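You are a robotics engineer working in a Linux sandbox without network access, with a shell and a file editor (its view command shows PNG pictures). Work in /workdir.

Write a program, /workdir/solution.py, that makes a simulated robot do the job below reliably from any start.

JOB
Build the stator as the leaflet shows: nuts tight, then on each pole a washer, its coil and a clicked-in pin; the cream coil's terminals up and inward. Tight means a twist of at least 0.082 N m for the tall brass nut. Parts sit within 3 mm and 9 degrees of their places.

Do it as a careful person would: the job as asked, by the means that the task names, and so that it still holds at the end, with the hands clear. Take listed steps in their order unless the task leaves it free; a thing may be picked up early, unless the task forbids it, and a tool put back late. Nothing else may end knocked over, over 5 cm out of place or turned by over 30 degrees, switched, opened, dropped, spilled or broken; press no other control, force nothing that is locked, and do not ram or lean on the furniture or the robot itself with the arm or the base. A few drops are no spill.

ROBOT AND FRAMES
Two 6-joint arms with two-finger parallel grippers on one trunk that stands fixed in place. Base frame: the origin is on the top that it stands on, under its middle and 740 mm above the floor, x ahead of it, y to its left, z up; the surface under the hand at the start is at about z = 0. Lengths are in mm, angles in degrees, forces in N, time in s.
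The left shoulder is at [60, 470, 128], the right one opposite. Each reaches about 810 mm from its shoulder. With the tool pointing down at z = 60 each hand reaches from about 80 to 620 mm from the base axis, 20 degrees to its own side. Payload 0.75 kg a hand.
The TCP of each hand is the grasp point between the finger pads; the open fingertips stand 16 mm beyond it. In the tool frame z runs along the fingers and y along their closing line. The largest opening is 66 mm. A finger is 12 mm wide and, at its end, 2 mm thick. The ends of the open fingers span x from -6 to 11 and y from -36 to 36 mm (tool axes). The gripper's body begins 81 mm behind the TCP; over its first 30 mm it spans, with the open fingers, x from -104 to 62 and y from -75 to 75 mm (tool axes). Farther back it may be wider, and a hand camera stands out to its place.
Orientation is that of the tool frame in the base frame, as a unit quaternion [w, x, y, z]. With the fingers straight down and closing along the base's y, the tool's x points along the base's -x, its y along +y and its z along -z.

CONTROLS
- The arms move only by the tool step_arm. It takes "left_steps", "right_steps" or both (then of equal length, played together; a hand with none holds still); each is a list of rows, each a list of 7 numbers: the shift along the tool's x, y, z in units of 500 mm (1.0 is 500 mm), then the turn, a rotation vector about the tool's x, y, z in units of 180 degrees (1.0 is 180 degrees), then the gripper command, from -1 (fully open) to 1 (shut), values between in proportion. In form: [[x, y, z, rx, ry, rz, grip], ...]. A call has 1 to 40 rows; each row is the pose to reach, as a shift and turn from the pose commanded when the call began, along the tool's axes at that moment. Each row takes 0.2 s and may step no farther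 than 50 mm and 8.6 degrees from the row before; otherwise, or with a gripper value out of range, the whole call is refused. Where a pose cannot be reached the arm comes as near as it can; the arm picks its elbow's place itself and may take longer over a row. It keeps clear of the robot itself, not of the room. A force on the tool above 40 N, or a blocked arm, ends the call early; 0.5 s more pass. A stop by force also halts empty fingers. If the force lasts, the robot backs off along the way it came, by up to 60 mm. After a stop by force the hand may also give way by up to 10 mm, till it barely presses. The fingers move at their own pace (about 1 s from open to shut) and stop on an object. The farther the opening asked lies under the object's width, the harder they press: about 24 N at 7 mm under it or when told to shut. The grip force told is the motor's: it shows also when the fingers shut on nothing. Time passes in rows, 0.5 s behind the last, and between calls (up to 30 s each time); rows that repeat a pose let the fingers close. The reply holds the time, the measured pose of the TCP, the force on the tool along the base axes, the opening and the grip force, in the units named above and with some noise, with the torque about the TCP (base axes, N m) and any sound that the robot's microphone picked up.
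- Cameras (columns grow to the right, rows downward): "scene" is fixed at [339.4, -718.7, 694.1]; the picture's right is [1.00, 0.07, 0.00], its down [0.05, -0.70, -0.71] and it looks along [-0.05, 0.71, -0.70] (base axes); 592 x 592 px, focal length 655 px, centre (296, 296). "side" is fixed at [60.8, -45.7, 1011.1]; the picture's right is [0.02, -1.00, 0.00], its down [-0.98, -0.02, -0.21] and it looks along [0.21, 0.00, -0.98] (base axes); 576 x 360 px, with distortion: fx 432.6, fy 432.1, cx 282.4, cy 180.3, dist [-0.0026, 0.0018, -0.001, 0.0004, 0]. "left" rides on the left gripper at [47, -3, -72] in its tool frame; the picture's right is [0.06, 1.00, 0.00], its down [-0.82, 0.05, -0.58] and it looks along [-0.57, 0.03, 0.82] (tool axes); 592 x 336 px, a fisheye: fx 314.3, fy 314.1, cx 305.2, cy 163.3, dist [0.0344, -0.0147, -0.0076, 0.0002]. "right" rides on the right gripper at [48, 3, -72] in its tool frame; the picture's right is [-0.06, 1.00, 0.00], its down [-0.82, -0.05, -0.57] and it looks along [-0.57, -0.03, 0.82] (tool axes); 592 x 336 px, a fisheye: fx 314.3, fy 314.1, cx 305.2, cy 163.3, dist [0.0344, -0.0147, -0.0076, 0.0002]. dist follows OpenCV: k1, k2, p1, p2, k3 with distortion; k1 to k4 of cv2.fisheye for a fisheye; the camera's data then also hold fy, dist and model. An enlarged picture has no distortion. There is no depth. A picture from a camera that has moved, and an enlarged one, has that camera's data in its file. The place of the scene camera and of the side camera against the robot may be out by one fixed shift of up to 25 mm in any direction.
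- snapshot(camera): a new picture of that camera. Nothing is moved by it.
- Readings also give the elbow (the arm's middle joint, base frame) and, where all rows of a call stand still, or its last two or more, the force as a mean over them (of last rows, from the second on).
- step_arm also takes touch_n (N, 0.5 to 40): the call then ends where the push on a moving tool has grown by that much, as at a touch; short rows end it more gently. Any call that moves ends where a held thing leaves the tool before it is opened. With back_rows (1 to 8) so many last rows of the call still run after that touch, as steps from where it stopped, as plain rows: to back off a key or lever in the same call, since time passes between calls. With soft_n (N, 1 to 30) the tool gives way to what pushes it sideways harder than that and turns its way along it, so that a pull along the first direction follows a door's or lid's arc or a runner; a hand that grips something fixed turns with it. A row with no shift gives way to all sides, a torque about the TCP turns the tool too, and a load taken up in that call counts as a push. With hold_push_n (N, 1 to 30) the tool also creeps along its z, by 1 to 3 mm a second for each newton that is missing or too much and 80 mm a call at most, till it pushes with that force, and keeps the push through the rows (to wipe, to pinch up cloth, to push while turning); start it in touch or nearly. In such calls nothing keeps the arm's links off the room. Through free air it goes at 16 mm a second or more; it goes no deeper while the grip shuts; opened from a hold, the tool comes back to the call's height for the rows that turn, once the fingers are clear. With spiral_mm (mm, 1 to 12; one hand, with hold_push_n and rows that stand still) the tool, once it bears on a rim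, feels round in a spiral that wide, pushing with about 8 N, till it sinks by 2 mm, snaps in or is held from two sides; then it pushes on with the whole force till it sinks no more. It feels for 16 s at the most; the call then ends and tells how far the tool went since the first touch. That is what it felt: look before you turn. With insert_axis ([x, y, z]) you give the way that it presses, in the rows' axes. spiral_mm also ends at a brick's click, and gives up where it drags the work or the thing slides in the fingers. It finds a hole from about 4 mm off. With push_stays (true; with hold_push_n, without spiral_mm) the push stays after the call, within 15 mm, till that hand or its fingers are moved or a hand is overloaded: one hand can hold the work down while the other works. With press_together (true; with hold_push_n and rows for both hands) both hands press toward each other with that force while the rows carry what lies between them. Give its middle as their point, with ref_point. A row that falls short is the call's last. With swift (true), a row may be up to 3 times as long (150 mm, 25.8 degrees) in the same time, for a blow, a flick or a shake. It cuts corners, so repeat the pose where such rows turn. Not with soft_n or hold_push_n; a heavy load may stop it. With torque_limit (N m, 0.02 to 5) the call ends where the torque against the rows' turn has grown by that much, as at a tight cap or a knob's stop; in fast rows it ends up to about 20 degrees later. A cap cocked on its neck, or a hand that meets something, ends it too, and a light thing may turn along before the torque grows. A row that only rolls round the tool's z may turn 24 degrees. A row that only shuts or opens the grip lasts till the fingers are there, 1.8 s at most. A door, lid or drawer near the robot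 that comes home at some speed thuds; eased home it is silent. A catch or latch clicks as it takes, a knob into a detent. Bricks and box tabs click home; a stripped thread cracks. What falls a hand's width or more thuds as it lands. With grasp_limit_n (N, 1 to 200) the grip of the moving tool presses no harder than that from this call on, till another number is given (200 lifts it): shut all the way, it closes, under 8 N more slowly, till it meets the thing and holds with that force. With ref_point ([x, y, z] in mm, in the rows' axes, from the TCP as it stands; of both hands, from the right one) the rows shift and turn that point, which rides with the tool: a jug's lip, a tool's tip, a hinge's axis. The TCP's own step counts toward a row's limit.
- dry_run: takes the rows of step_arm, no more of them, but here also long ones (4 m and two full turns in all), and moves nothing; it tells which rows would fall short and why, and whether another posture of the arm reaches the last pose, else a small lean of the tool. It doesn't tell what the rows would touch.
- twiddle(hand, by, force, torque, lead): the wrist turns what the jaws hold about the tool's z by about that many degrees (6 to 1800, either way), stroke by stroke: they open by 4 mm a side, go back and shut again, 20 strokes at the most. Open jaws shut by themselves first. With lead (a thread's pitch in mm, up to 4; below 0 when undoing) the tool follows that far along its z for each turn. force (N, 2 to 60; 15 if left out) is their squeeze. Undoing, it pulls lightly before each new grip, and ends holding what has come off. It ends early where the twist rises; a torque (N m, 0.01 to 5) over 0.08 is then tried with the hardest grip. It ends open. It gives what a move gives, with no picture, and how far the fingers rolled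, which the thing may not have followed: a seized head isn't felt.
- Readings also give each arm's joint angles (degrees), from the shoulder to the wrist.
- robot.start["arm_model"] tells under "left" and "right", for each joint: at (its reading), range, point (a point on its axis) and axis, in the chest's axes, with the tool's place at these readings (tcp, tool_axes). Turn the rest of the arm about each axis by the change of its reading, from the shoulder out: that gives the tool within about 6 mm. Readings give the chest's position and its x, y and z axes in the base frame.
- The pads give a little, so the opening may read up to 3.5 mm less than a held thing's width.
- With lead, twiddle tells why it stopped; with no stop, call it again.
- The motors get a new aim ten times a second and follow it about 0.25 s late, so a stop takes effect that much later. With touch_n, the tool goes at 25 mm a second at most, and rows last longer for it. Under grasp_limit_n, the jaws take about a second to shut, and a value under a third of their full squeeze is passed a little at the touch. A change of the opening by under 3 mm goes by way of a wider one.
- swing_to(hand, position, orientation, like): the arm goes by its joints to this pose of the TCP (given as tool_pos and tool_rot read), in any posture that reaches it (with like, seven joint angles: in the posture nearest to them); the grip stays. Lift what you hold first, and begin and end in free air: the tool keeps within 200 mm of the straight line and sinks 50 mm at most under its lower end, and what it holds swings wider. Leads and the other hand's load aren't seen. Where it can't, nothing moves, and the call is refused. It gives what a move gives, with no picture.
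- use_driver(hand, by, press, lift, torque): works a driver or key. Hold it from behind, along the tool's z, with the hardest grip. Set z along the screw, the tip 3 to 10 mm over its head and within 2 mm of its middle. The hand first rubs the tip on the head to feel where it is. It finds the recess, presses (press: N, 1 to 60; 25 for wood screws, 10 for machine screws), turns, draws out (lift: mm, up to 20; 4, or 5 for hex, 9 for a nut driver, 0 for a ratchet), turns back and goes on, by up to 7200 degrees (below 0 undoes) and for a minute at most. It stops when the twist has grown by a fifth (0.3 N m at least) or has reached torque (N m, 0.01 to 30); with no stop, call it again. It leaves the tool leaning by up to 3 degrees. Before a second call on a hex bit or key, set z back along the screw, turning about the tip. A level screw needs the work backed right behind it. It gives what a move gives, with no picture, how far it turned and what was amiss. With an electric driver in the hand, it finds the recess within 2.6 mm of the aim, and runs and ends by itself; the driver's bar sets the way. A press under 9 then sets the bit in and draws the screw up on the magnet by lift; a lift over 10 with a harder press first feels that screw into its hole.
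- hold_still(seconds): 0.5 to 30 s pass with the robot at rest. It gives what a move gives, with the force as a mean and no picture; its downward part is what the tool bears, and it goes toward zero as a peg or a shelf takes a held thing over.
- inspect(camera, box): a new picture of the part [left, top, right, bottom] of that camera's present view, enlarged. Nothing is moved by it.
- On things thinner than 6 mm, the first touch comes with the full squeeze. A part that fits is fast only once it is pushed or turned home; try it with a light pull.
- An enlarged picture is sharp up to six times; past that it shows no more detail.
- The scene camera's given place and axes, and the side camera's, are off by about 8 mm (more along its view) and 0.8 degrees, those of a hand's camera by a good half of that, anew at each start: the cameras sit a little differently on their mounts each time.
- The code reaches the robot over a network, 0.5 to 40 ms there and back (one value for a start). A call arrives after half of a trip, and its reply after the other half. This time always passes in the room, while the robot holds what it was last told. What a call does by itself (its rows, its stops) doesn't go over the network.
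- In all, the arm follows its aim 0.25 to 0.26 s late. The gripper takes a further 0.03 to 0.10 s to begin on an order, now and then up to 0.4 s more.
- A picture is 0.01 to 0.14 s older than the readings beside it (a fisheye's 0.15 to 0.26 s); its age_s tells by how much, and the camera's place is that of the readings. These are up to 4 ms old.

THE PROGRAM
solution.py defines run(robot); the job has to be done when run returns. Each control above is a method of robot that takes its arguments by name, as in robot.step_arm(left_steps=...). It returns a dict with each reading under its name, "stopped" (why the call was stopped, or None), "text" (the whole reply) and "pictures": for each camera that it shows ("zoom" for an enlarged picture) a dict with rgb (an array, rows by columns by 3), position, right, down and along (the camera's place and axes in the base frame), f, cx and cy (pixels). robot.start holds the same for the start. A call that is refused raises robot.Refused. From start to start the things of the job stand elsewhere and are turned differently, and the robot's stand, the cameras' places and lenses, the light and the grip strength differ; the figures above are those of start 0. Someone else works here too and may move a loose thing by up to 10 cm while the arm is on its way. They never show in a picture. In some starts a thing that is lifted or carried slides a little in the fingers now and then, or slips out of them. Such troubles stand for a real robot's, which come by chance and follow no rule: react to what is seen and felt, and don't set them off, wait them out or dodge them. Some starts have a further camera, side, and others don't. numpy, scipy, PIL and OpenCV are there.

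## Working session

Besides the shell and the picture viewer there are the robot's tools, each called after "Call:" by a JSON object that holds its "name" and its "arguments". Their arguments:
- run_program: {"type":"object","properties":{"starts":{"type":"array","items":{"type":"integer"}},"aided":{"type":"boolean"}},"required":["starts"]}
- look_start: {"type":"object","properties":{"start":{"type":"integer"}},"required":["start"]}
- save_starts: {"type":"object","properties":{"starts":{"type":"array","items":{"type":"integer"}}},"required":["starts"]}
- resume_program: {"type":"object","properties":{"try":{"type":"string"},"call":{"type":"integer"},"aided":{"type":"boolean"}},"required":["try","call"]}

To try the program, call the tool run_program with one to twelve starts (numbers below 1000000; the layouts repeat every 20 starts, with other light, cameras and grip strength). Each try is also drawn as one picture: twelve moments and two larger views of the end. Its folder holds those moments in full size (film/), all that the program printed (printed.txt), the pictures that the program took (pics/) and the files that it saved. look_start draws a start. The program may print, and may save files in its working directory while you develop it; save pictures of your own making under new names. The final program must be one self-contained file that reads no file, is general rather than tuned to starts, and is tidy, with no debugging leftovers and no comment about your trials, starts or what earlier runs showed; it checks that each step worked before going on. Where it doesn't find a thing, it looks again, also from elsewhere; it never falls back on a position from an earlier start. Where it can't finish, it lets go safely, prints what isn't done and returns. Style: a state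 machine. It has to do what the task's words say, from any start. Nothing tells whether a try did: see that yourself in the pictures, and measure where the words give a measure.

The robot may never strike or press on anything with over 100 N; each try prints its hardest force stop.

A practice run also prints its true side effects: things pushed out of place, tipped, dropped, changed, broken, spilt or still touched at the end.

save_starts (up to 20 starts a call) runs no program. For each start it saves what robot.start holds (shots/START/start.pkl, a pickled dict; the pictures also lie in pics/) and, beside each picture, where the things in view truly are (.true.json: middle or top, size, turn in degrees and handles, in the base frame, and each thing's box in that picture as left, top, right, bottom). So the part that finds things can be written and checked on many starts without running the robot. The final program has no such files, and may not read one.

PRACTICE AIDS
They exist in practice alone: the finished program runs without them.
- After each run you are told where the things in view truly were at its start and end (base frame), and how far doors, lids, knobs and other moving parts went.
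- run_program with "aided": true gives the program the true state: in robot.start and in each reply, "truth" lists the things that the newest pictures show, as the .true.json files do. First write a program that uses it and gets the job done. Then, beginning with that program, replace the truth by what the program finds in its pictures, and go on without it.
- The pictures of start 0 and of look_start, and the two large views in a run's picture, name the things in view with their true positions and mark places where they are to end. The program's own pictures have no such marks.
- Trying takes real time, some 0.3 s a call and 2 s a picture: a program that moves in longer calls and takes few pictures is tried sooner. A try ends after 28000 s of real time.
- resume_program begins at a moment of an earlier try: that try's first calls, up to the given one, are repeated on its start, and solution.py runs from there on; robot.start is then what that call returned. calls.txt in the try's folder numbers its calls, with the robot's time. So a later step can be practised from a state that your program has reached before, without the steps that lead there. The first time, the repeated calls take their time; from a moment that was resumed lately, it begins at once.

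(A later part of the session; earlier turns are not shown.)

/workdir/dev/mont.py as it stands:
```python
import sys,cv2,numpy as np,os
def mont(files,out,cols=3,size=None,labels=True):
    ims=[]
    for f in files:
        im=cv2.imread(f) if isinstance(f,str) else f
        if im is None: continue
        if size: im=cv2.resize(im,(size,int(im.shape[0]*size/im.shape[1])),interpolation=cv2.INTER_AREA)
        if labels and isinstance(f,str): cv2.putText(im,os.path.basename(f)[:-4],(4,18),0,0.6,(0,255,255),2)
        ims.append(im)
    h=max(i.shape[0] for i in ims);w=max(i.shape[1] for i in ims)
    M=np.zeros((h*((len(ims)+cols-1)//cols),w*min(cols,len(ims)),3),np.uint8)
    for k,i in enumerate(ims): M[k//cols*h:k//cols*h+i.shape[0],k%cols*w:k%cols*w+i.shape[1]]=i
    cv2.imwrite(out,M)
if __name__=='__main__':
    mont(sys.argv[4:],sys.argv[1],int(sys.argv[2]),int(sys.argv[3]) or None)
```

Call:
{"name": "resume_program", "arguments": {"try": "017_start0", "call": 205, "aided": true}}

```text
start 0: the program ran to its end; ended at 466 s after 54 calls; force stops 0; side effects: none; picture: runs/018_start0/film.png
truly, at the start (base frame, mm): five-pole core middle [424.0, 154.0, 6.0], turned -114.0 degrees; red pole washer middle [288.0, -194.0, 19.0], turned -86.0 degrees; cream source coil middle [180.0, -41.0, 18.0], turned -53.0 degrees; red pole washer middle [290.0, -226.0, 19.0], turned -86.0 degrees; copper lighting coil middle [218.0, 130.0, 15.0], turned 35.0 degrees; red pole washer middle [292.0, -258.0, 19.0], turned -86.0 degrees; green charging coil middle [245.0, 286.0, 15.0], turned 74.0 degrees; red pole washer middle [295.0, -290.0, 19.0], turned -86.0 degrees; green charging coil middle [463.0, 28.0, 15.0], turned 13.0 degrees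; red pole washer middle [297.0, -322.0, 19.0], turned -86.0 degrees; copper lighting coil middle [211.0, 29.0, 15.0], turned -79.0 degrees; black pickup middle [78.0, -301.0, 14.0], turned 126.0 degrees; tall brass nut middle [462.0, -31.0, 6.0], turned 74.0 degrees; tall brass nut middle [395.0, -393.0, 6.0], turned 136.0 degrees; yellow locking pin middle [259.0, -71.0, 11.0], turned -61.0 degrees; yellow locking pin middle [272.0, 55.0, 11.0], turned 102.0 degrees
truly, at the end (base frame, mm): five-pole core middle [345.0, -50.0, 48.0], turned -91.0 degrees; red pole washer middle [339.0, -77.0, 47.0], turned -109.0 degrees; cream source coil middle [227.0, -42.0, 11.0], turned -89.0 degrees; red pole washer middle [319.0, -50.0, 47.0], turned -179.0 degrees; copper lighting coil middle [218.0, 130.0, 15.0], turned 35.0 degrees; red pole washer middle [378.0, -71.0, 47.0], turned -28.0 degrees; green charging coil middle [245.0, 286.0, 15.0], turned 74.0 degrees; red pole washer middle [297.0, -290.0, 19.0], turned -88.0 degrees; green charging coil middle [463.0, 28.0, 15.0], turned 13.0 degrees; red pole washer middle [298.0, -322.0, 19.0], turned -88.0 degrees; copper lighting coil middle [335.0, -87.0, 47.0], turned -109.0 degrees; black pickup middle [78.0, -301.0, 14.0], turned 126.0 degrees; tall brass nut middle [462.0, -31.0, 6.0], turned 74.0 degrees; tall brass nut middle [355.0, -71.0, 60.0], turned -179.0 degrees; yellow locking pin middle [258.0, -111.0, 11.0], turned 57.0 degrees; yellow locking pin middle [272.0, 55.0, 11.0], turned 102.0 degrees
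regrip t378.6 #208 [-0.2  -0.05  0.25 -0.06 -0.09 -0.24] F [ 0.4  1.2 -0.7] w 33.5 g 24.1 
home t380.5 #209 [ 0.9  -0.06  0.06  0.07  0.32 -0.06] F [-2.9 -4.1 -0.4] w 33.5 g 23.9 
0.81 [-0.6   0.3  -1.4   0.12  0.54  1.91] [([318.0, -50.0, 47.0], -179.0, 0, [34.0, 61.0])]
cream coil 0.67 [-0.75  0.76 -2.12 -0.17 -0.55 -0.43]
settled 1 1 t394.5 #217 [-0.73  0.02 -0.47  0.5  -0.34 -0.03] F [0.3 1.9 0. ] w 49.7 g 0.0 
shut t396.5 #219 [-0.86 -0.18 -0.47  0.58 -0.42 -0.02] F [-0.2  1.4  0.1] w 36.4 g 23.9 
held 0.72 [-0.15  0.81 -0.07  0.27  0.85 -0.32] base 0.75 118 [0.48 0.25 0.88] [-0.08  0.01 -0.07]
held [ 0.8   0.51 -0.52 -0.31  0.43 -0.34]
True 4
settled #227 [35.7   0.86  0.25 -1.18  0.46 -0.03] [-0.2 -0.2 -0.8] 36.4
inch #228 [30.33 -0.67  0.59 -2.18  0.77 -0.01] [-2.   1.1  0.8] 36.4
in #229 [28.52 -2.19 -2.57  1.41 -2.98  0.64] [-27.  -18.1  -0.4] 36.7
0.24 [-1.59  0.37 -0.73  1.   -1.51  0.74] [([227.0, -42.0, 11.0], -89.0, 90, [0.0, 22.0])]
copper coil 0.65 [-1.65  0.8  -2.77 -0.49 -0.11 -0.25]
settled 1 0 t427.9 #236 [ 0.63 -0.69 -0.37  0.11 -0.14  0.  ] F [0.  2.1 0.8] w 49.7 g 0.1 
shut t429.8 #238 [ 0.87 -0.69 -0.5  -0.03 -0.14  0.12] F [ 0.3 -2.4  0.6] w 36.4 g 23.7 
held 0.64 [ 0.9   1.19  1.29 -0.7  -0.15  0.19] base 0.71 183 [-0.41 -0.04 -0.21] [-0.15  0.08 -0.24]
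held [ 0.06  0.51  0.79 -0.67 -0.29  0.31]
True 1
settled #243 [34.88 -0.06 -0.1  -0.22  1.25 -0.11] [-0.4 -0.2 -0.1] 36.4
inch #244 [30.7   0.61 -0.66 -0.17  2.52 -0.22] [-1.8 -5.   1.4] 36.4
in #245 [-2.06  0.35 -2.52 -0.12 -0.35  0.09] [-3.3 -5.9 -1.6] 36.4
0.56 [-0.97 -0.02 -2.76  0.63  0.31 -0.29] [([335.0, -87.0, 47.0], -109.0, 0, [33.0, 62.0])]
pin 0.06 [-2.69 -0.48  0.19 -0.03 -0.02  0.03]
settled 1 1 t457.1 #253 [ 0.41 -0.37  0.21  0.04  0.21 -0.14] F [ 0.2  2.1 -0.2] w 24.5 g 0.0 
shut t459.1 #255 [-0.13 -0.1  -0.03 -0.22  0.21 -0.14] F [-0.1 -2.2 -0.2] w 0.0 g 16.8 
held 0.27 [ 1.79 -0.72 -0.86 -1.32  0.81 -0.01] base 0.84 194 [0.18 0.44 0.52] [-0.16  0.12 -0.53]
held [ 1.86 -0.76 -0.91 -1.1   1.01 -0.15]
CHECKPOINT pin call 259
```

```bash
cd /workdir; python3 dev/mont.py pics/a.png 3 480 runs/018_start0/{cw,p00,b00,c0,p10,b10,c1,p20,b2}.png
```

```text
(no output)
```

View /workdir/pics/a.png

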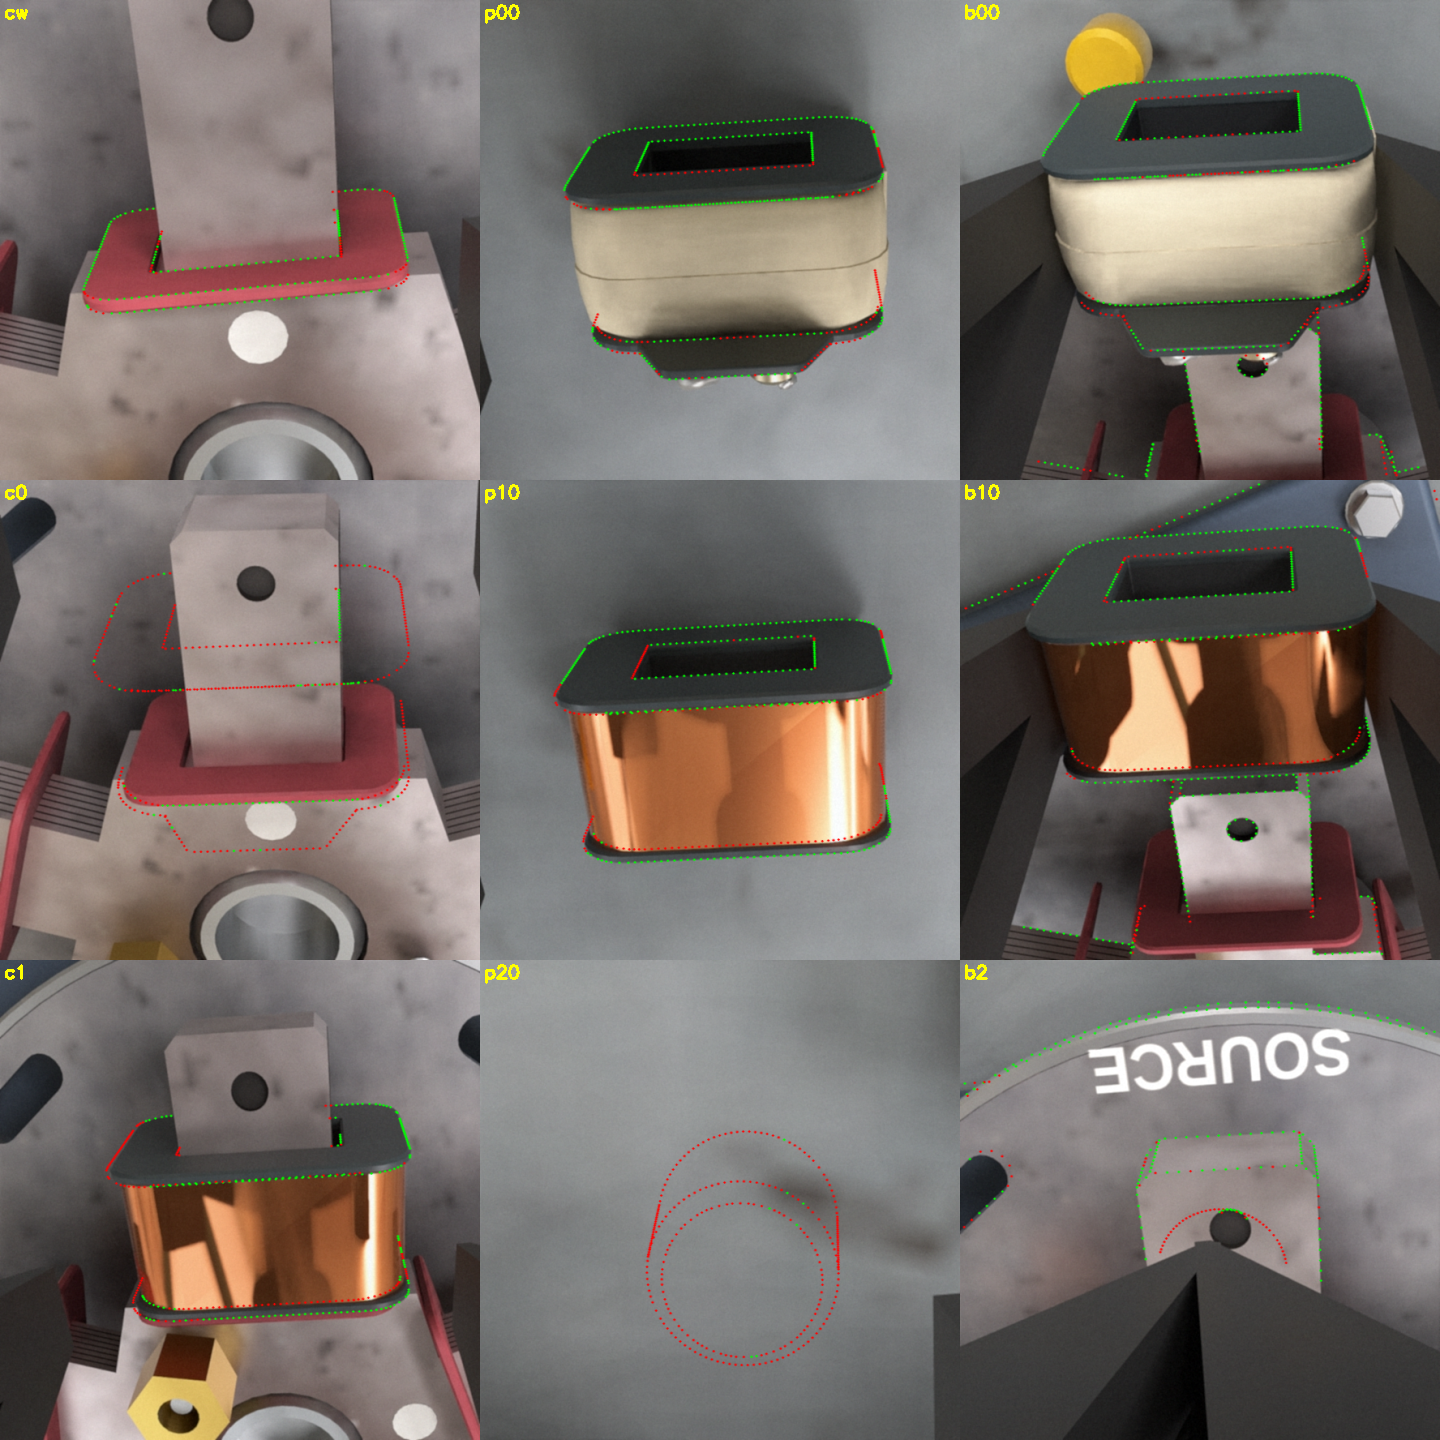

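```bash
cd /workdir; ls; ls dev src runs; wc -l src/* dev/*.py; cat dev/mk.sh
```

```text
dev
pics
runs
shots
solution.py
src
start0
dev:
an_fric.py
common.py
exp2.py
exp_base.py
exp_c.py
exp_cal.py
exp_core.py
exp_core2.py
exp_fric.py
exp_geo.py
exp_nut.py
exp_nut2.py
exp_nut3.py
exp_rep.py
exp_settle.py
exp_w.py
harness.py
kin0.py
lib.py
mk.sh
models0.py
mont.py
t1.py
t10.py
t11.py
t12.py
t13.py
t14.py
t15.py
t16.py
t17.py
t2.py
t3.py
t4.py
t5.py
t6.py
t7.py
t8.py
t9.py

runs:
002_start0
003_start0
004_start0
005_start0
006_start0
006_start1
006_start10
006_start4
007_start0
007_start2
007_start3
007_start5
007_start6
007_start7
008_start0
008_start7
009_start0
010_start0
011_start0
012_start0
013_start0
014_start0
015_start0
016_start0
017_start0
018_start0

src:
a_geom.py
b_shape.py
c_view.py
d_link.py
e_parts.py
f_arm.py
g_room.py
h_sight.py
i_kit.py
    75 src/a_geom.py
   127 src/b_shape.py
   217 src/c_view.py
    84 src/d_link.py
   117 src/e_parts.py
   198 src/f_arm.py
   167 src/g_room.py
    77 src/h_sight.py
    44 src/i_kit.py
    24 dev/an_fric.py
    28 dev/common.py
    31 dev/exp2.py
    37 dev/exp_base.py
    30 dev/exp_c.py
    31 dev/exp_cal.py
    24 dev/exp_core.py
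    25 dev/exp_core2.py
   121 dev/exp_fric.py
   122 dev/exp_geo.py
    50 dev/exp_nut.py
    20 dev/exp_nut2.py
    12 dev/exp_nut3.py
    21 dev/exp_rep.py
    28 dev/exp_settle.py
    28 dev/exp_w.py
    77 dev/harness.py
    46 dev/kin0.py
    62 dev/lib.py
    75 dev/models0.py
    15 dev/mont.py
    18 dev/t1.py
     8 dev/t10.py
     7 dev/t11.py
    21 dev/t12.py
    22 dev/t13.py
    16 dev/t14.py
    11 dev/t15.py
    24 dev/t16.py
    15 dev/t17.py
    14 dev/t2.py
    39 dev/t3.py
    17 dev/t4.py
    21 dev/t5.py
    38 dev/t6.py
     8 dev/t7.py
    21 dev/t8.py
    22 dev/t9.py
  2335 total
cd /workdir; (echo "import copy, itertools"; cat src/[a-z]_*.py dev/harness.py "$@") > solution.py
```

```bash
cd /workdir; cat src/a_geom.py src/b_shape.py src/c_view.py
```

```text
import cv2
import numpy as np
from scipy.spatial.transform import Rotation

cv2.setNumThreads(1)

# ---------------------------------------------------------------------------------------------
# Frames: 4 x 4 matrices in mm. Small moves are 6-vectors: shift in mm, then turn in degrees.
# ---------------------------------------------------------------------------------------------

RAD = np.pi / 180
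EYE = np.eye(4)
UP = np.array([0.0, 0.0, 1.0])


def frame(rot=None, pos=(0, 0, 0)):
    out = np.eye(4)
    if rot is not None:
        out[:3, :3] = rot
    out[:3, 3] = pos
    return out


def shift(x=0.0, y=0.0, z=0.0):
    return frame(None, (x, y, z))


def turn(x=0.0, y=0.0, z=0.0):
    return frame(cv2.Rodrigues(np.array([x, y, z], float) * RAD)[0])


def nudge(d):
    return shift(*d[:3]) @ turn(*d[3:])


def inv(pose):
    return frame(pose[:3, :3].T, -pose[:3, :3].T @ pose[:3, 3])


def gap(a, b):
    """The small move d, in a's axes, with a @ nudge(d) == b."""
    d = inv(a) @ b
    return np.r_[d[:3, 3], Rotation.from_matrix(d[:3, :3]).as_rotvec() / RAD]


def carry(pose, points):
    return np.asarray(points, float) @ pose[:3, :3].T + pose[:3, 3]


def norm(v):
    return np.linalg.norm(v, axis=-1)


def unit(v):
    return v / np.maximum(norm(v), 1e-9)[..., None]


def heading(v):
    return np.arctan2(v[1], v[0]) / RAD


def wrap(angle, period=360.0):
    return (angle + period / 2) % period - period / 2


def spread(shifts, turns, about=EYE):
    """Covariance of a small move whose independent parts are given in the frame `about`."""
    rot, pos = about[:3, :3], about[:3, 3]
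    m = np.zeros((6, 6))
    m[:3, :3] = m[3:, 3:] = rot
    m[:3, 3:] = np.cross(pos, rot.T).T * RAD
    m = m * np.r_[np.broadcast_to(shifts, 3), np.broadcast_to(turns, 3)]
    return m @ m.T


# ---------------------------------------------------------------------------------------------
# Shapes: stacks of outlines, kept as sampled edges (to fit) and as solids (to hide and avoid).
# ---------------------------------------------------------------------------------------------

def circle(radius, x=0.0, y=0.0, n=32):
    a = np.arange(n) * 2 * np.pi / n
    return np.c_[x + radius * np.cos(a), y + radius * np.sin(a)]


def oblong(hx, hy, radius=0.0, n=5):
    corners = np.array([[1, 1], [-1, 1], [-1, -1], [1, -1]])
    if not radius:
        return corners * np.array([hx, hy], float)
    a = (np.arange(4)[:, None] + np.linspace(0, 1, n + 1)) * np.pi / 2
    arcs = radius * np.stack([np.cos(a), np.sin(a)], -1)
    return ((corners * [hx - radius, hy - radius])[:, None] + arcs).reshape(-1, 2)


def spun(outline, angle):
    return outline @ turn(z=angle)[:2, :2].T


class Solid:
    """An extruded outline with holes; it tells how deep points lie in it."""

    def __init__(self, outline, holes, low, high, pose):
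        self.back, self.low, self.high = inv(pose), low, high
        self.cell = max(0.15, np.ptp(outline, axis=0).max() / 400)
        self.corner = outline.min(0) - 1
        self.far = outline.max(0) + 1
        mask = np.zeros(np.ceil((self.far - self.corner) / self.cell + 1).astype(int)[::-1], np.uint8)
        for loop, value in [(outline, 1)] + [(hole, 0) for hole in holes]:
            points = np.round((loop - self.corner) / self.cell * 16).astype(np.int32)
            cv2.fillPoly(mask, [points], value, shift=4)
        self.depth = cv2.distanceTransform(mask, cv2.DIST_L2, 3) * self.cell

    def hides(self, eye, points, margin=0.4):
        eye, points = carry(self.back, eye), carry(self.back, points)
        ray = eye - points
        ray[np.abs(ray) < 1e-9] = 1e-9
        a = (np.r_[self.corner, self.low + margin / 2] - points) / ray
        b = (np.r_[self.far, self.high - margin / 2] - points) / ray
        enter, leave = np.maximum(np.minimum(a, b).max(1), 0), np.minimum(np.maximum(a, b).min(1), 1)
        hit = np.flatnonzero(enter < leave)
        along = enter[hit, None] + (leave - enter)[hit, None] * np.linspace(0, 1, 20)
        cells = ((points[hit, None, :2] + along[..., None] * ray[hit, None, :2] - self.corner) / self.cell + 0.5)
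        cells = cells.astype(int)
        hidden = np.zeros(len(points), bool)
        hidden[hit] = self.depth[cells[..., 1], cells[..., 0]].max(1, initial=0) > margin + self.cell
        return hidden


class Shape:
    """Edge samples: place, tangent, the two faces' normals, crease or not, and dark side if any."""

    def __init__(self, spacing):
        self.spacing, self.solids = spacing, []
        self.samples = np.zeros((0, 14))

    def edge(self, a, b, left, right, crease, tone=0):
        """Straight edges from a to b; tone 1 means that the left, seen from outside, is darker."""
        a, b, left, right = (np.atleast_2d(np.asarray(v, float)) for v in (a, b, left, right))
        flags = np.c_[np.broadcast_to(crease, len(a)), np.broadcast_to(tone, len(a))]
        reach = np.cumsum(norm(b - a)) / self.spacing
        count = np.diff(np.r_[0, np.floor(reach + 0.537)]).astype(int)
        which = np.repeat(np.arange(len(a)), count)
        part = (np.arange(len(which)) - np.repeat(np.cumsum(count) - count, count) + 0.5) / count[which]
        rows = np.c_[a, unit(b - a), left, right, flags][which]
        rows[:, :3] += (b - a)[which] * part[:, None]
        self.samples = np.vstack([self.samples, rows])

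    def loft(self, outline, levels, pose=EYE, creases=None, hole=False, tone=0, sides=True):
        """Walls through levels of (z, inset). creases: per level 1 sharp, 0 rounded, None unused."""
        outline = outline[::-1] if hole else outline
        step = unit(np.roll(outline, -1, 0) - outline)
        out = np.c_[step[:, 1], -step[:, 0]]
        before = np.roll(out, 1, 0)
        bend = (out * before).sum(1)
        mitre = (out + before) / (1 + bend)[:, None]
        rings = [carry(pose, np.c_[outline - inset * mitre, np.full(len(outline), z)]) for z, inset in levels]
        along = np.c_[step, np.zeros(len(step))] @ pose[:3, :3].T
        cap = np.tile(pose[:3, 2], (len(outline), 1))
        faces = [-cap] + [unit(np.cross(along, b - a)) for a, b in zip(rings, rings[1:])] + [cap]
        for k, ring in enumerate(rings):
            crease = 1 if creases is None else creases[k]
            if crease is not None:
                mine = tone if k == len(rings) - 1 else tone * (k == 0) * -1
                self.edge(ring, np.roll(ring, -1, 0), faces[k + 1], faces[k], crease, -mine if hole else mine)
            if sides and k and norm(ring[0] - rings[k - 1][0]) > 2.07 * self.spacing:
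                self.edge(rings[k - 1], ring, np.roll(faces[k], 1, 0), faces[k], bend < np.cos(40 * RAD))

    def mark(self, outline, z, tone, pose=EYE):
        """A flat outline on a face that looks along z; tone 1 if it is darker inside, -1 if lighter."""
        ring = carry(pose, np.c_[outline, np.full(len(outline), z)])
        cap = np.tile(pose[:3, 2], (len(ring), 1))
        self.edge(ring, np.roll(ring, -1, 0), cap, cap, 1, tone)

    def solid(self, outline, low, high, pose=EYE, holes=()):
        self.solids.append(Solid(outline, holes, low, high, pose))

    def add(self, other, pose=EYE):
        rows = other.samples.copy()
        rows[:, :3] = carry(pose, rows[:, :3])
        for k in (3, 6, 9):
            rows[:, k:k + 3] = rows[:, k:k + 3] @ pose[:3, :3].T
        self.samples = np.vstack([self.samples, rows])
        for solid in other.solids:
            solid = copy.copy(solid)
            solid.back = solid.back @ inv(pose)
            self.solids.append(solid)
        return self

    def hides(self, eye, points, margin=0.4):
        hidden = np.zeros(len(points), bool)
        for solid in self.solids:
            hidden |= solid.hides(eye, points, margin)
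        return hidden

    def seen_from(self, eye):
        rows = self.samples
        ray = unit(eye - rows[:, :3])
        left, right = (ray * rows[:, 6:9]).sum(1), (ray * rows[:, 9:12]).sum(1)
        outline = (left > 0) != (right > 0)
        rows = rows[outline | ((rows[:, 12] > 0) & (left > 0))]
        return rows[~self.hides(eye, rows[:, :3])]


# ---------------------------------------------------------------------------------------------
# Pictures, and fitting a shape's edges to one.
# ---------------------------------------------------------------------------------------------

BINS = 16


class View:
    """One picture with its lens. Points and poses are given in the camera's own frame."""

    def __init__(self, picture):
        self.rgb = np.ascontiguousarray(picture["rgb"])
        self.size = np.array(self.rgb.shape[1::-1])
        self.f = np.array([picture["f"], picture.get("fy", picture["f"])])
        self.centre = np.array([picture["cx"], picture["cy"]]) - 0.5
        self.fisheye = np.array(picture["dist"], float) if picture.get("model") == "fisheye" else None
        axes = np.array([picture["right"], picture["down"], picture["along"]]).T
        self.pose = frame(Rotation.from_matrix(axes).as_matrix(), picture["position"])
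        self.free = np.ones(self.rgb.shape[:2], bool)
        self.slopes, self.maps = {}, {}

    def project(self, points):
        points = np.asarray(points, float)
        flat = points[..., :2] / np.maximum(points[..., 2:], 1e-3)
        if self.fisheye is not None:
            radius = np.maximum(norm(flat), 1e-9)
            angle = np.arctan(radius)
            flat = flat * (angle * np.polyval(np.r_[self.fisheye[::-1], 1], angle ** 2) / radius)[..., None]
        return self.centre + self.f * flat

    def rays(self, pixels):
        flat = (np.asarray(pixels, float) - self.centre) / self.f
        if self.fisheye is not None:
            angle = radius = np.maximum(norm(flat), 1e-9)
            for _ in range(5):
                angle = radius / np.polyval(np.r_[self.fisheye[::-1], 1], angle ** 2)
            flat = flat * (np.tan(np.minimum(angle, 1.5)) / radius)[..., None]
        return unit(np.concatenate([flat, np.ones(flat.shape[:-1] + (1,))], -1))

    def shows(self, pixels, border=3):
        inside = ((pixels >= border) & (pixels <= self.size - 1 - border)).all(-1)
        cells = np.clip(np.round(pixels), 0, self.size - 1).astype(int)
        return inside & self.free[cells[..., 1], cells[..., 0]]

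    def slope(self, level):
        """Slopes of brightness and of two hues, in a picture halved `level` times."""
        if level not in self.slopes:
            r, g, b = np.sqrt(self.rgb.astype(np.float32) + 8).transpose(2, 0, 1)
            image = cv2.merge([(r + g + b) / 3, r - g, (r + g) / 2 - b])
            for _ in range(level):
                image = cv2.pyrDown(image)
            image = cv2.GaussianBlur(image, (0, 0), 0.6 if level else 1.0)
            self.slopes[level] = [cv2.Sobel(image, cv2.CV_32F, 1 - k, k, scale=0.125) for k in (0, 1)]
        return self.slopes[level]

    def edge_maps(self, level):
        """For each direction: how much each pixel looks like an edge that gets lighter that way,
        and after those, how much like an edge across that direction of any kind."""
        if level not in self.maps:
            gx, gy = self.slope(level)
            xx, xy, yy = (gx * gx).sum(2), (gx * gy).sum(2), (gy * gy).sum(2)
            power = xx + yy
            around = cv2.GaussianBlur(power, (0, 0), 2.5)
            strength = power / (power + around + 0.08 ** 2)
            angle = 0.5 * np.arctan2(2 * xy, xx - yy)
            signed, plain = [], []
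            for k in range(BINS):
                way = 2 * np.pi * k / BINS
                if k < BINS // 2:
                    plain.append(strength * np.cos(angle - way) ** 12)
                lighter = gx[..., 0] * np.cos(way) + gy[..., 0] * np.sin(way) > 0
                signed.append(plain[k % (BINS // 2)] * lighter * 1.3)
            maps = np.array([cv2.GaussianBlur(m.astype(np.float32), (0, 0), 0.8) for m in signed + plain])
            maps[:, ~self.free[::2 ** level, ::2 ** level]] = 0.1
            self.maps[level] = np.pad(maps, ((0, 0), (1, 1), (1, 1)), constant_values=0.1)
        return self.maps[level]


class Outline:
    """The samples of a shape that a view shows at a pose, with their places in the picture."""

    def __init__(self, view, shape, pose, blockers=(), most=700, border=3):
        rows = shape.seen_from(inv(pose)[:3, 3])
        points = carry(pose, rows[:, :3])
        pixels = view.project(points)
        keep = points[:, 2] > 20
        keep &= view.shows(pixels, border) if border > 0 else (np.abs(pixels - view.size / 2) < view.size / 2 - border).all(1)
        rows, points = rows[keep], points[keep]
        for other, place in blockers:
            keep = ~other.hides(inv(place)[:3, 3], carry(inv(place), points))
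            rows, points = rows[keep], points[keep]
        length = norm(np.cross(rows[:, 3:6] @ pose[:3, :3].T, unit(points)))
        rows = rows[length > 0.25]
        if len(rows) > most:
            rows = rows[np.linspace(0, len(rows) - 1, most).astype(int)]
        self.view, self.rows, self.tone = view, rows, rows[:, 13]
        self.move(pose)

    def move(self, pose):
        """Pixels, normals (towards the lighter side, if known) and their change with a small move."""
        view, rows, rot = self.view, self.rows, pose[:3, :3]
        points = carry(pose, rows[:, :3])
        self.pixels = view.project(points)
        lens = np.stack([view.project(points + 0.01 * e) - self.pixels for e in np.eye(3)], -1) @ rot / 0.01
        along = unit(np.einsum("nij,nj->ni", lens, rows[:, 3:6]))
        self.normals = np.c_[-along[:, 1], along[:, 0]] * np.where(self.tone < 0, -1, 1)[:, None]
        self.change = np.concatenate([lens, np.cross(rows[:, None, :3], lens) * RAD], -1)

    def score(self, level, offsets):
        """Mean edge evidence for each set of pixel offsets (sets x samples x 2)."""
        maps = self.view.edge_maps(level)
        bins = np.round(np.arctan2(self.normals[:, 1], self.normals[:, 0]) * BINS / (2 * np.pi)).astype(int)
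        bins = np.where(self.tone != 0, bins % BINS, BINS + bins % (BINS // 2))
        cells = ((self.pixels.astype(np.float32) + offsets) * np.float32(0.5 ** level) + np.float32(1.5))
        cells = cells.astype(np.int32)
        _, rows, columns = maps.shape
        index = (bins * rows + np.clip(cells[..., 1], 0, rows - 1)) * columns + np.clip(cells[..., 0], 0, columns - 1)
        return maps.ravel()[index].mean(-1)

    def nearest_edges(self, reach):
        """Distance along each normal to the likeliest edge nearby, and how clear that edge is."""
        steps = np.arange(-reach - 1, reach + 1.1, 0.5)
        along = np.c_[self.normals[:, 1], -self.normals[:, 0]]
        gx, gy = self.view.slope(0)
        sx = sy = 0
        for side in (-1.5, 0, 1.5):
            at = ((self.pixels + side * along)[:, None] + steps[:, None] * self.normals[:, None]).astype(np.float32)
            sx = sx + cv2.remap(gx, at, None, cv2.INTER_LINEAR) / 3
            sy = sy + cv2.remap(gy, at, None, cv2.INTER_LINEAR) / 3
        nx, ny = self.normals.T[:, :, None, None]
        across, skew = sx * nx + sy * ny, norm(sx * ny - sy * nx)
        height = norm(across)
        middle = height[:, 1:-1]
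        clear = np.maximum(middle - 1.5 * skew[:, 1:-1], 0)
        clear *= (middle >= height[:, :-2]) & (middle > height[:, 2:])
        clear *= (self.tone == 0)[:, None] | (across[:, 1:-1, 0] > 0)
        clear = clear ** 2 / (clear ** 2 + 0.07 ** 2 + (0.3 * height.max(1, keepdims=True)) ** 2)
        best = (clear / (1 + (2 * steps[1:-1] / reach) ** 2)).argmax(1)
        rows = np.arange(len(best))
        a, b, c = (height[rows, best + k] for k in range(3))
        peak = np.clip(0.25 * (a - c) / np.minimum(a - 2 * b + c, -1e-9), -0.25, 0.25)
        return steps[best + 1] + peak, clear[rows, best]


class Fit:
    """A shape's pose in the camera frame. quality: the share of its edges that were found there."""

    def __init__(self, pose, quality=0.0, count=0, info=None):
        self.pose, self.quality, self.count = pose, quality, count
        self.info = np.zeros((6, 6)) if info is None else info


def search(view, shape, pose, cov, blockers=(), tries=500):
    """Random search, from coarse to fine, for the pose within cov that lies best on edges."""
    rng = np.random.default_rng(0)
    root = np.linalg.cholesky(cov + 1e-8 * np.eye(6))
    mean, width = np.zeros(6), np.eye(6)
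    line = Outline(view, shape, pose, blockers, most=220)
    if len(line.rows) < 12:
        return pose
    extent = norm(np.ptp(line.pixels, axis=0))
    for _ in range(14):
        line.move(pose @ nudge(root @ mean))
        steps = rng.standard_normal((tries, 6)) @ width.T
        steps[0] = 0
        offsets = (steps @ (line.change @ root).reshape(-1, 6).T).astype(np.float32).reshape(tries, -1, 2)
        wander = np.sqrt((offsets[:40] ** 2).mean())
        level = int(np.clip(np.log2(min(wander / 2, extent / 35)), 0, 3))
        score = line.score(level, offsets) - 0.002 * ((mean + steps) ** 2).sum(1)
        best = steps[np.argsort(-score)[:tries // 25]]
        weight = np.linspace(2, 0, len(best)) ** 2
        centre = weight @ best / weight.sum()
        mean = mean + centre
        width = np.linalg.cholesky(0.75 * np.cov((best - centre).T) + 0.2 * width @ width.T + 1e-9 * np.eye(6))
        if wander < 1.0:
            break
    return pose @ nudge(root @ mean)


def refine(view, shape, pose, cov, blockers=(), prior=None):
    """Robust least squares on the distances to nearby edges, held towards the prior pose by cov."""
    prior = pose if prior is None else prior
    stiff = np.linalg.inv(cov + 1e-8 * np.eye(6))
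    for k, reach in enumerate((5, 4, 3, 2, 2, 2)):
        if k in (0, 3):
            line = Outline(view, shape, pose, blockers)
        if len(line.rows) < 12:
            return Fit(pose)
        line.move(pose)
        miss, clear = line.nearest_edges(reach)
        slope = np.einsum("ni,nij->nj", line.normals, line.change)
        step = np.zeros(6)
        for _ in range(3):
            weight = clear / (1 + ((miss - slope @ step) / (0.4 * reach)) ** 2) ** 2
            info = slope.T * weight @ slope * 0.5
            step = np.linalg.solve(info + stiff, 0.5 * slope.T @ (weight * miss) + stiff @ gap(pose, prior))
        pose = pose @ nudge(step)
    found = np.minimum(2.5 * clear, 1) * (np.abs(miss - slope @ step) < 1.2)
    return Fit(pose, float(found.mean()), len(found), info)


def slide(view, shape, pose, reach, blockers=()):
    """The best sideways shift of a pose within reach (mm), by trying all; also its score."""
    line = Outline(view, shape, pose, blockers, most=200)
    if len(line.rows) < 12:
        return pose, 0.0
    distance = norm(carry(pose, line.rows[:, :3].mean(0)))
    span = reach * view.f[0] / distance
    level = int(np.clip(np.log2(min(span / 10, norm(np.ptp(line.pixels, axis=0)) / 35)), 0, 3))
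    steps = np.arange(-span, span + 1, max(2 ** level, span / 25), dtype=np.float32)
    offsets = np.stack(np.meshgrid(steps, steps), -1).reshape(-1, 1, 2)
    score = line.score(level, offsets)
    middle = line.pixels.mean(0)
    before, after = view.rays([middle, middle + offsets[score.argmax(), 0]])
    return turn(*np.cross(before, after) / RAD) @ pose, float(score.max())
```

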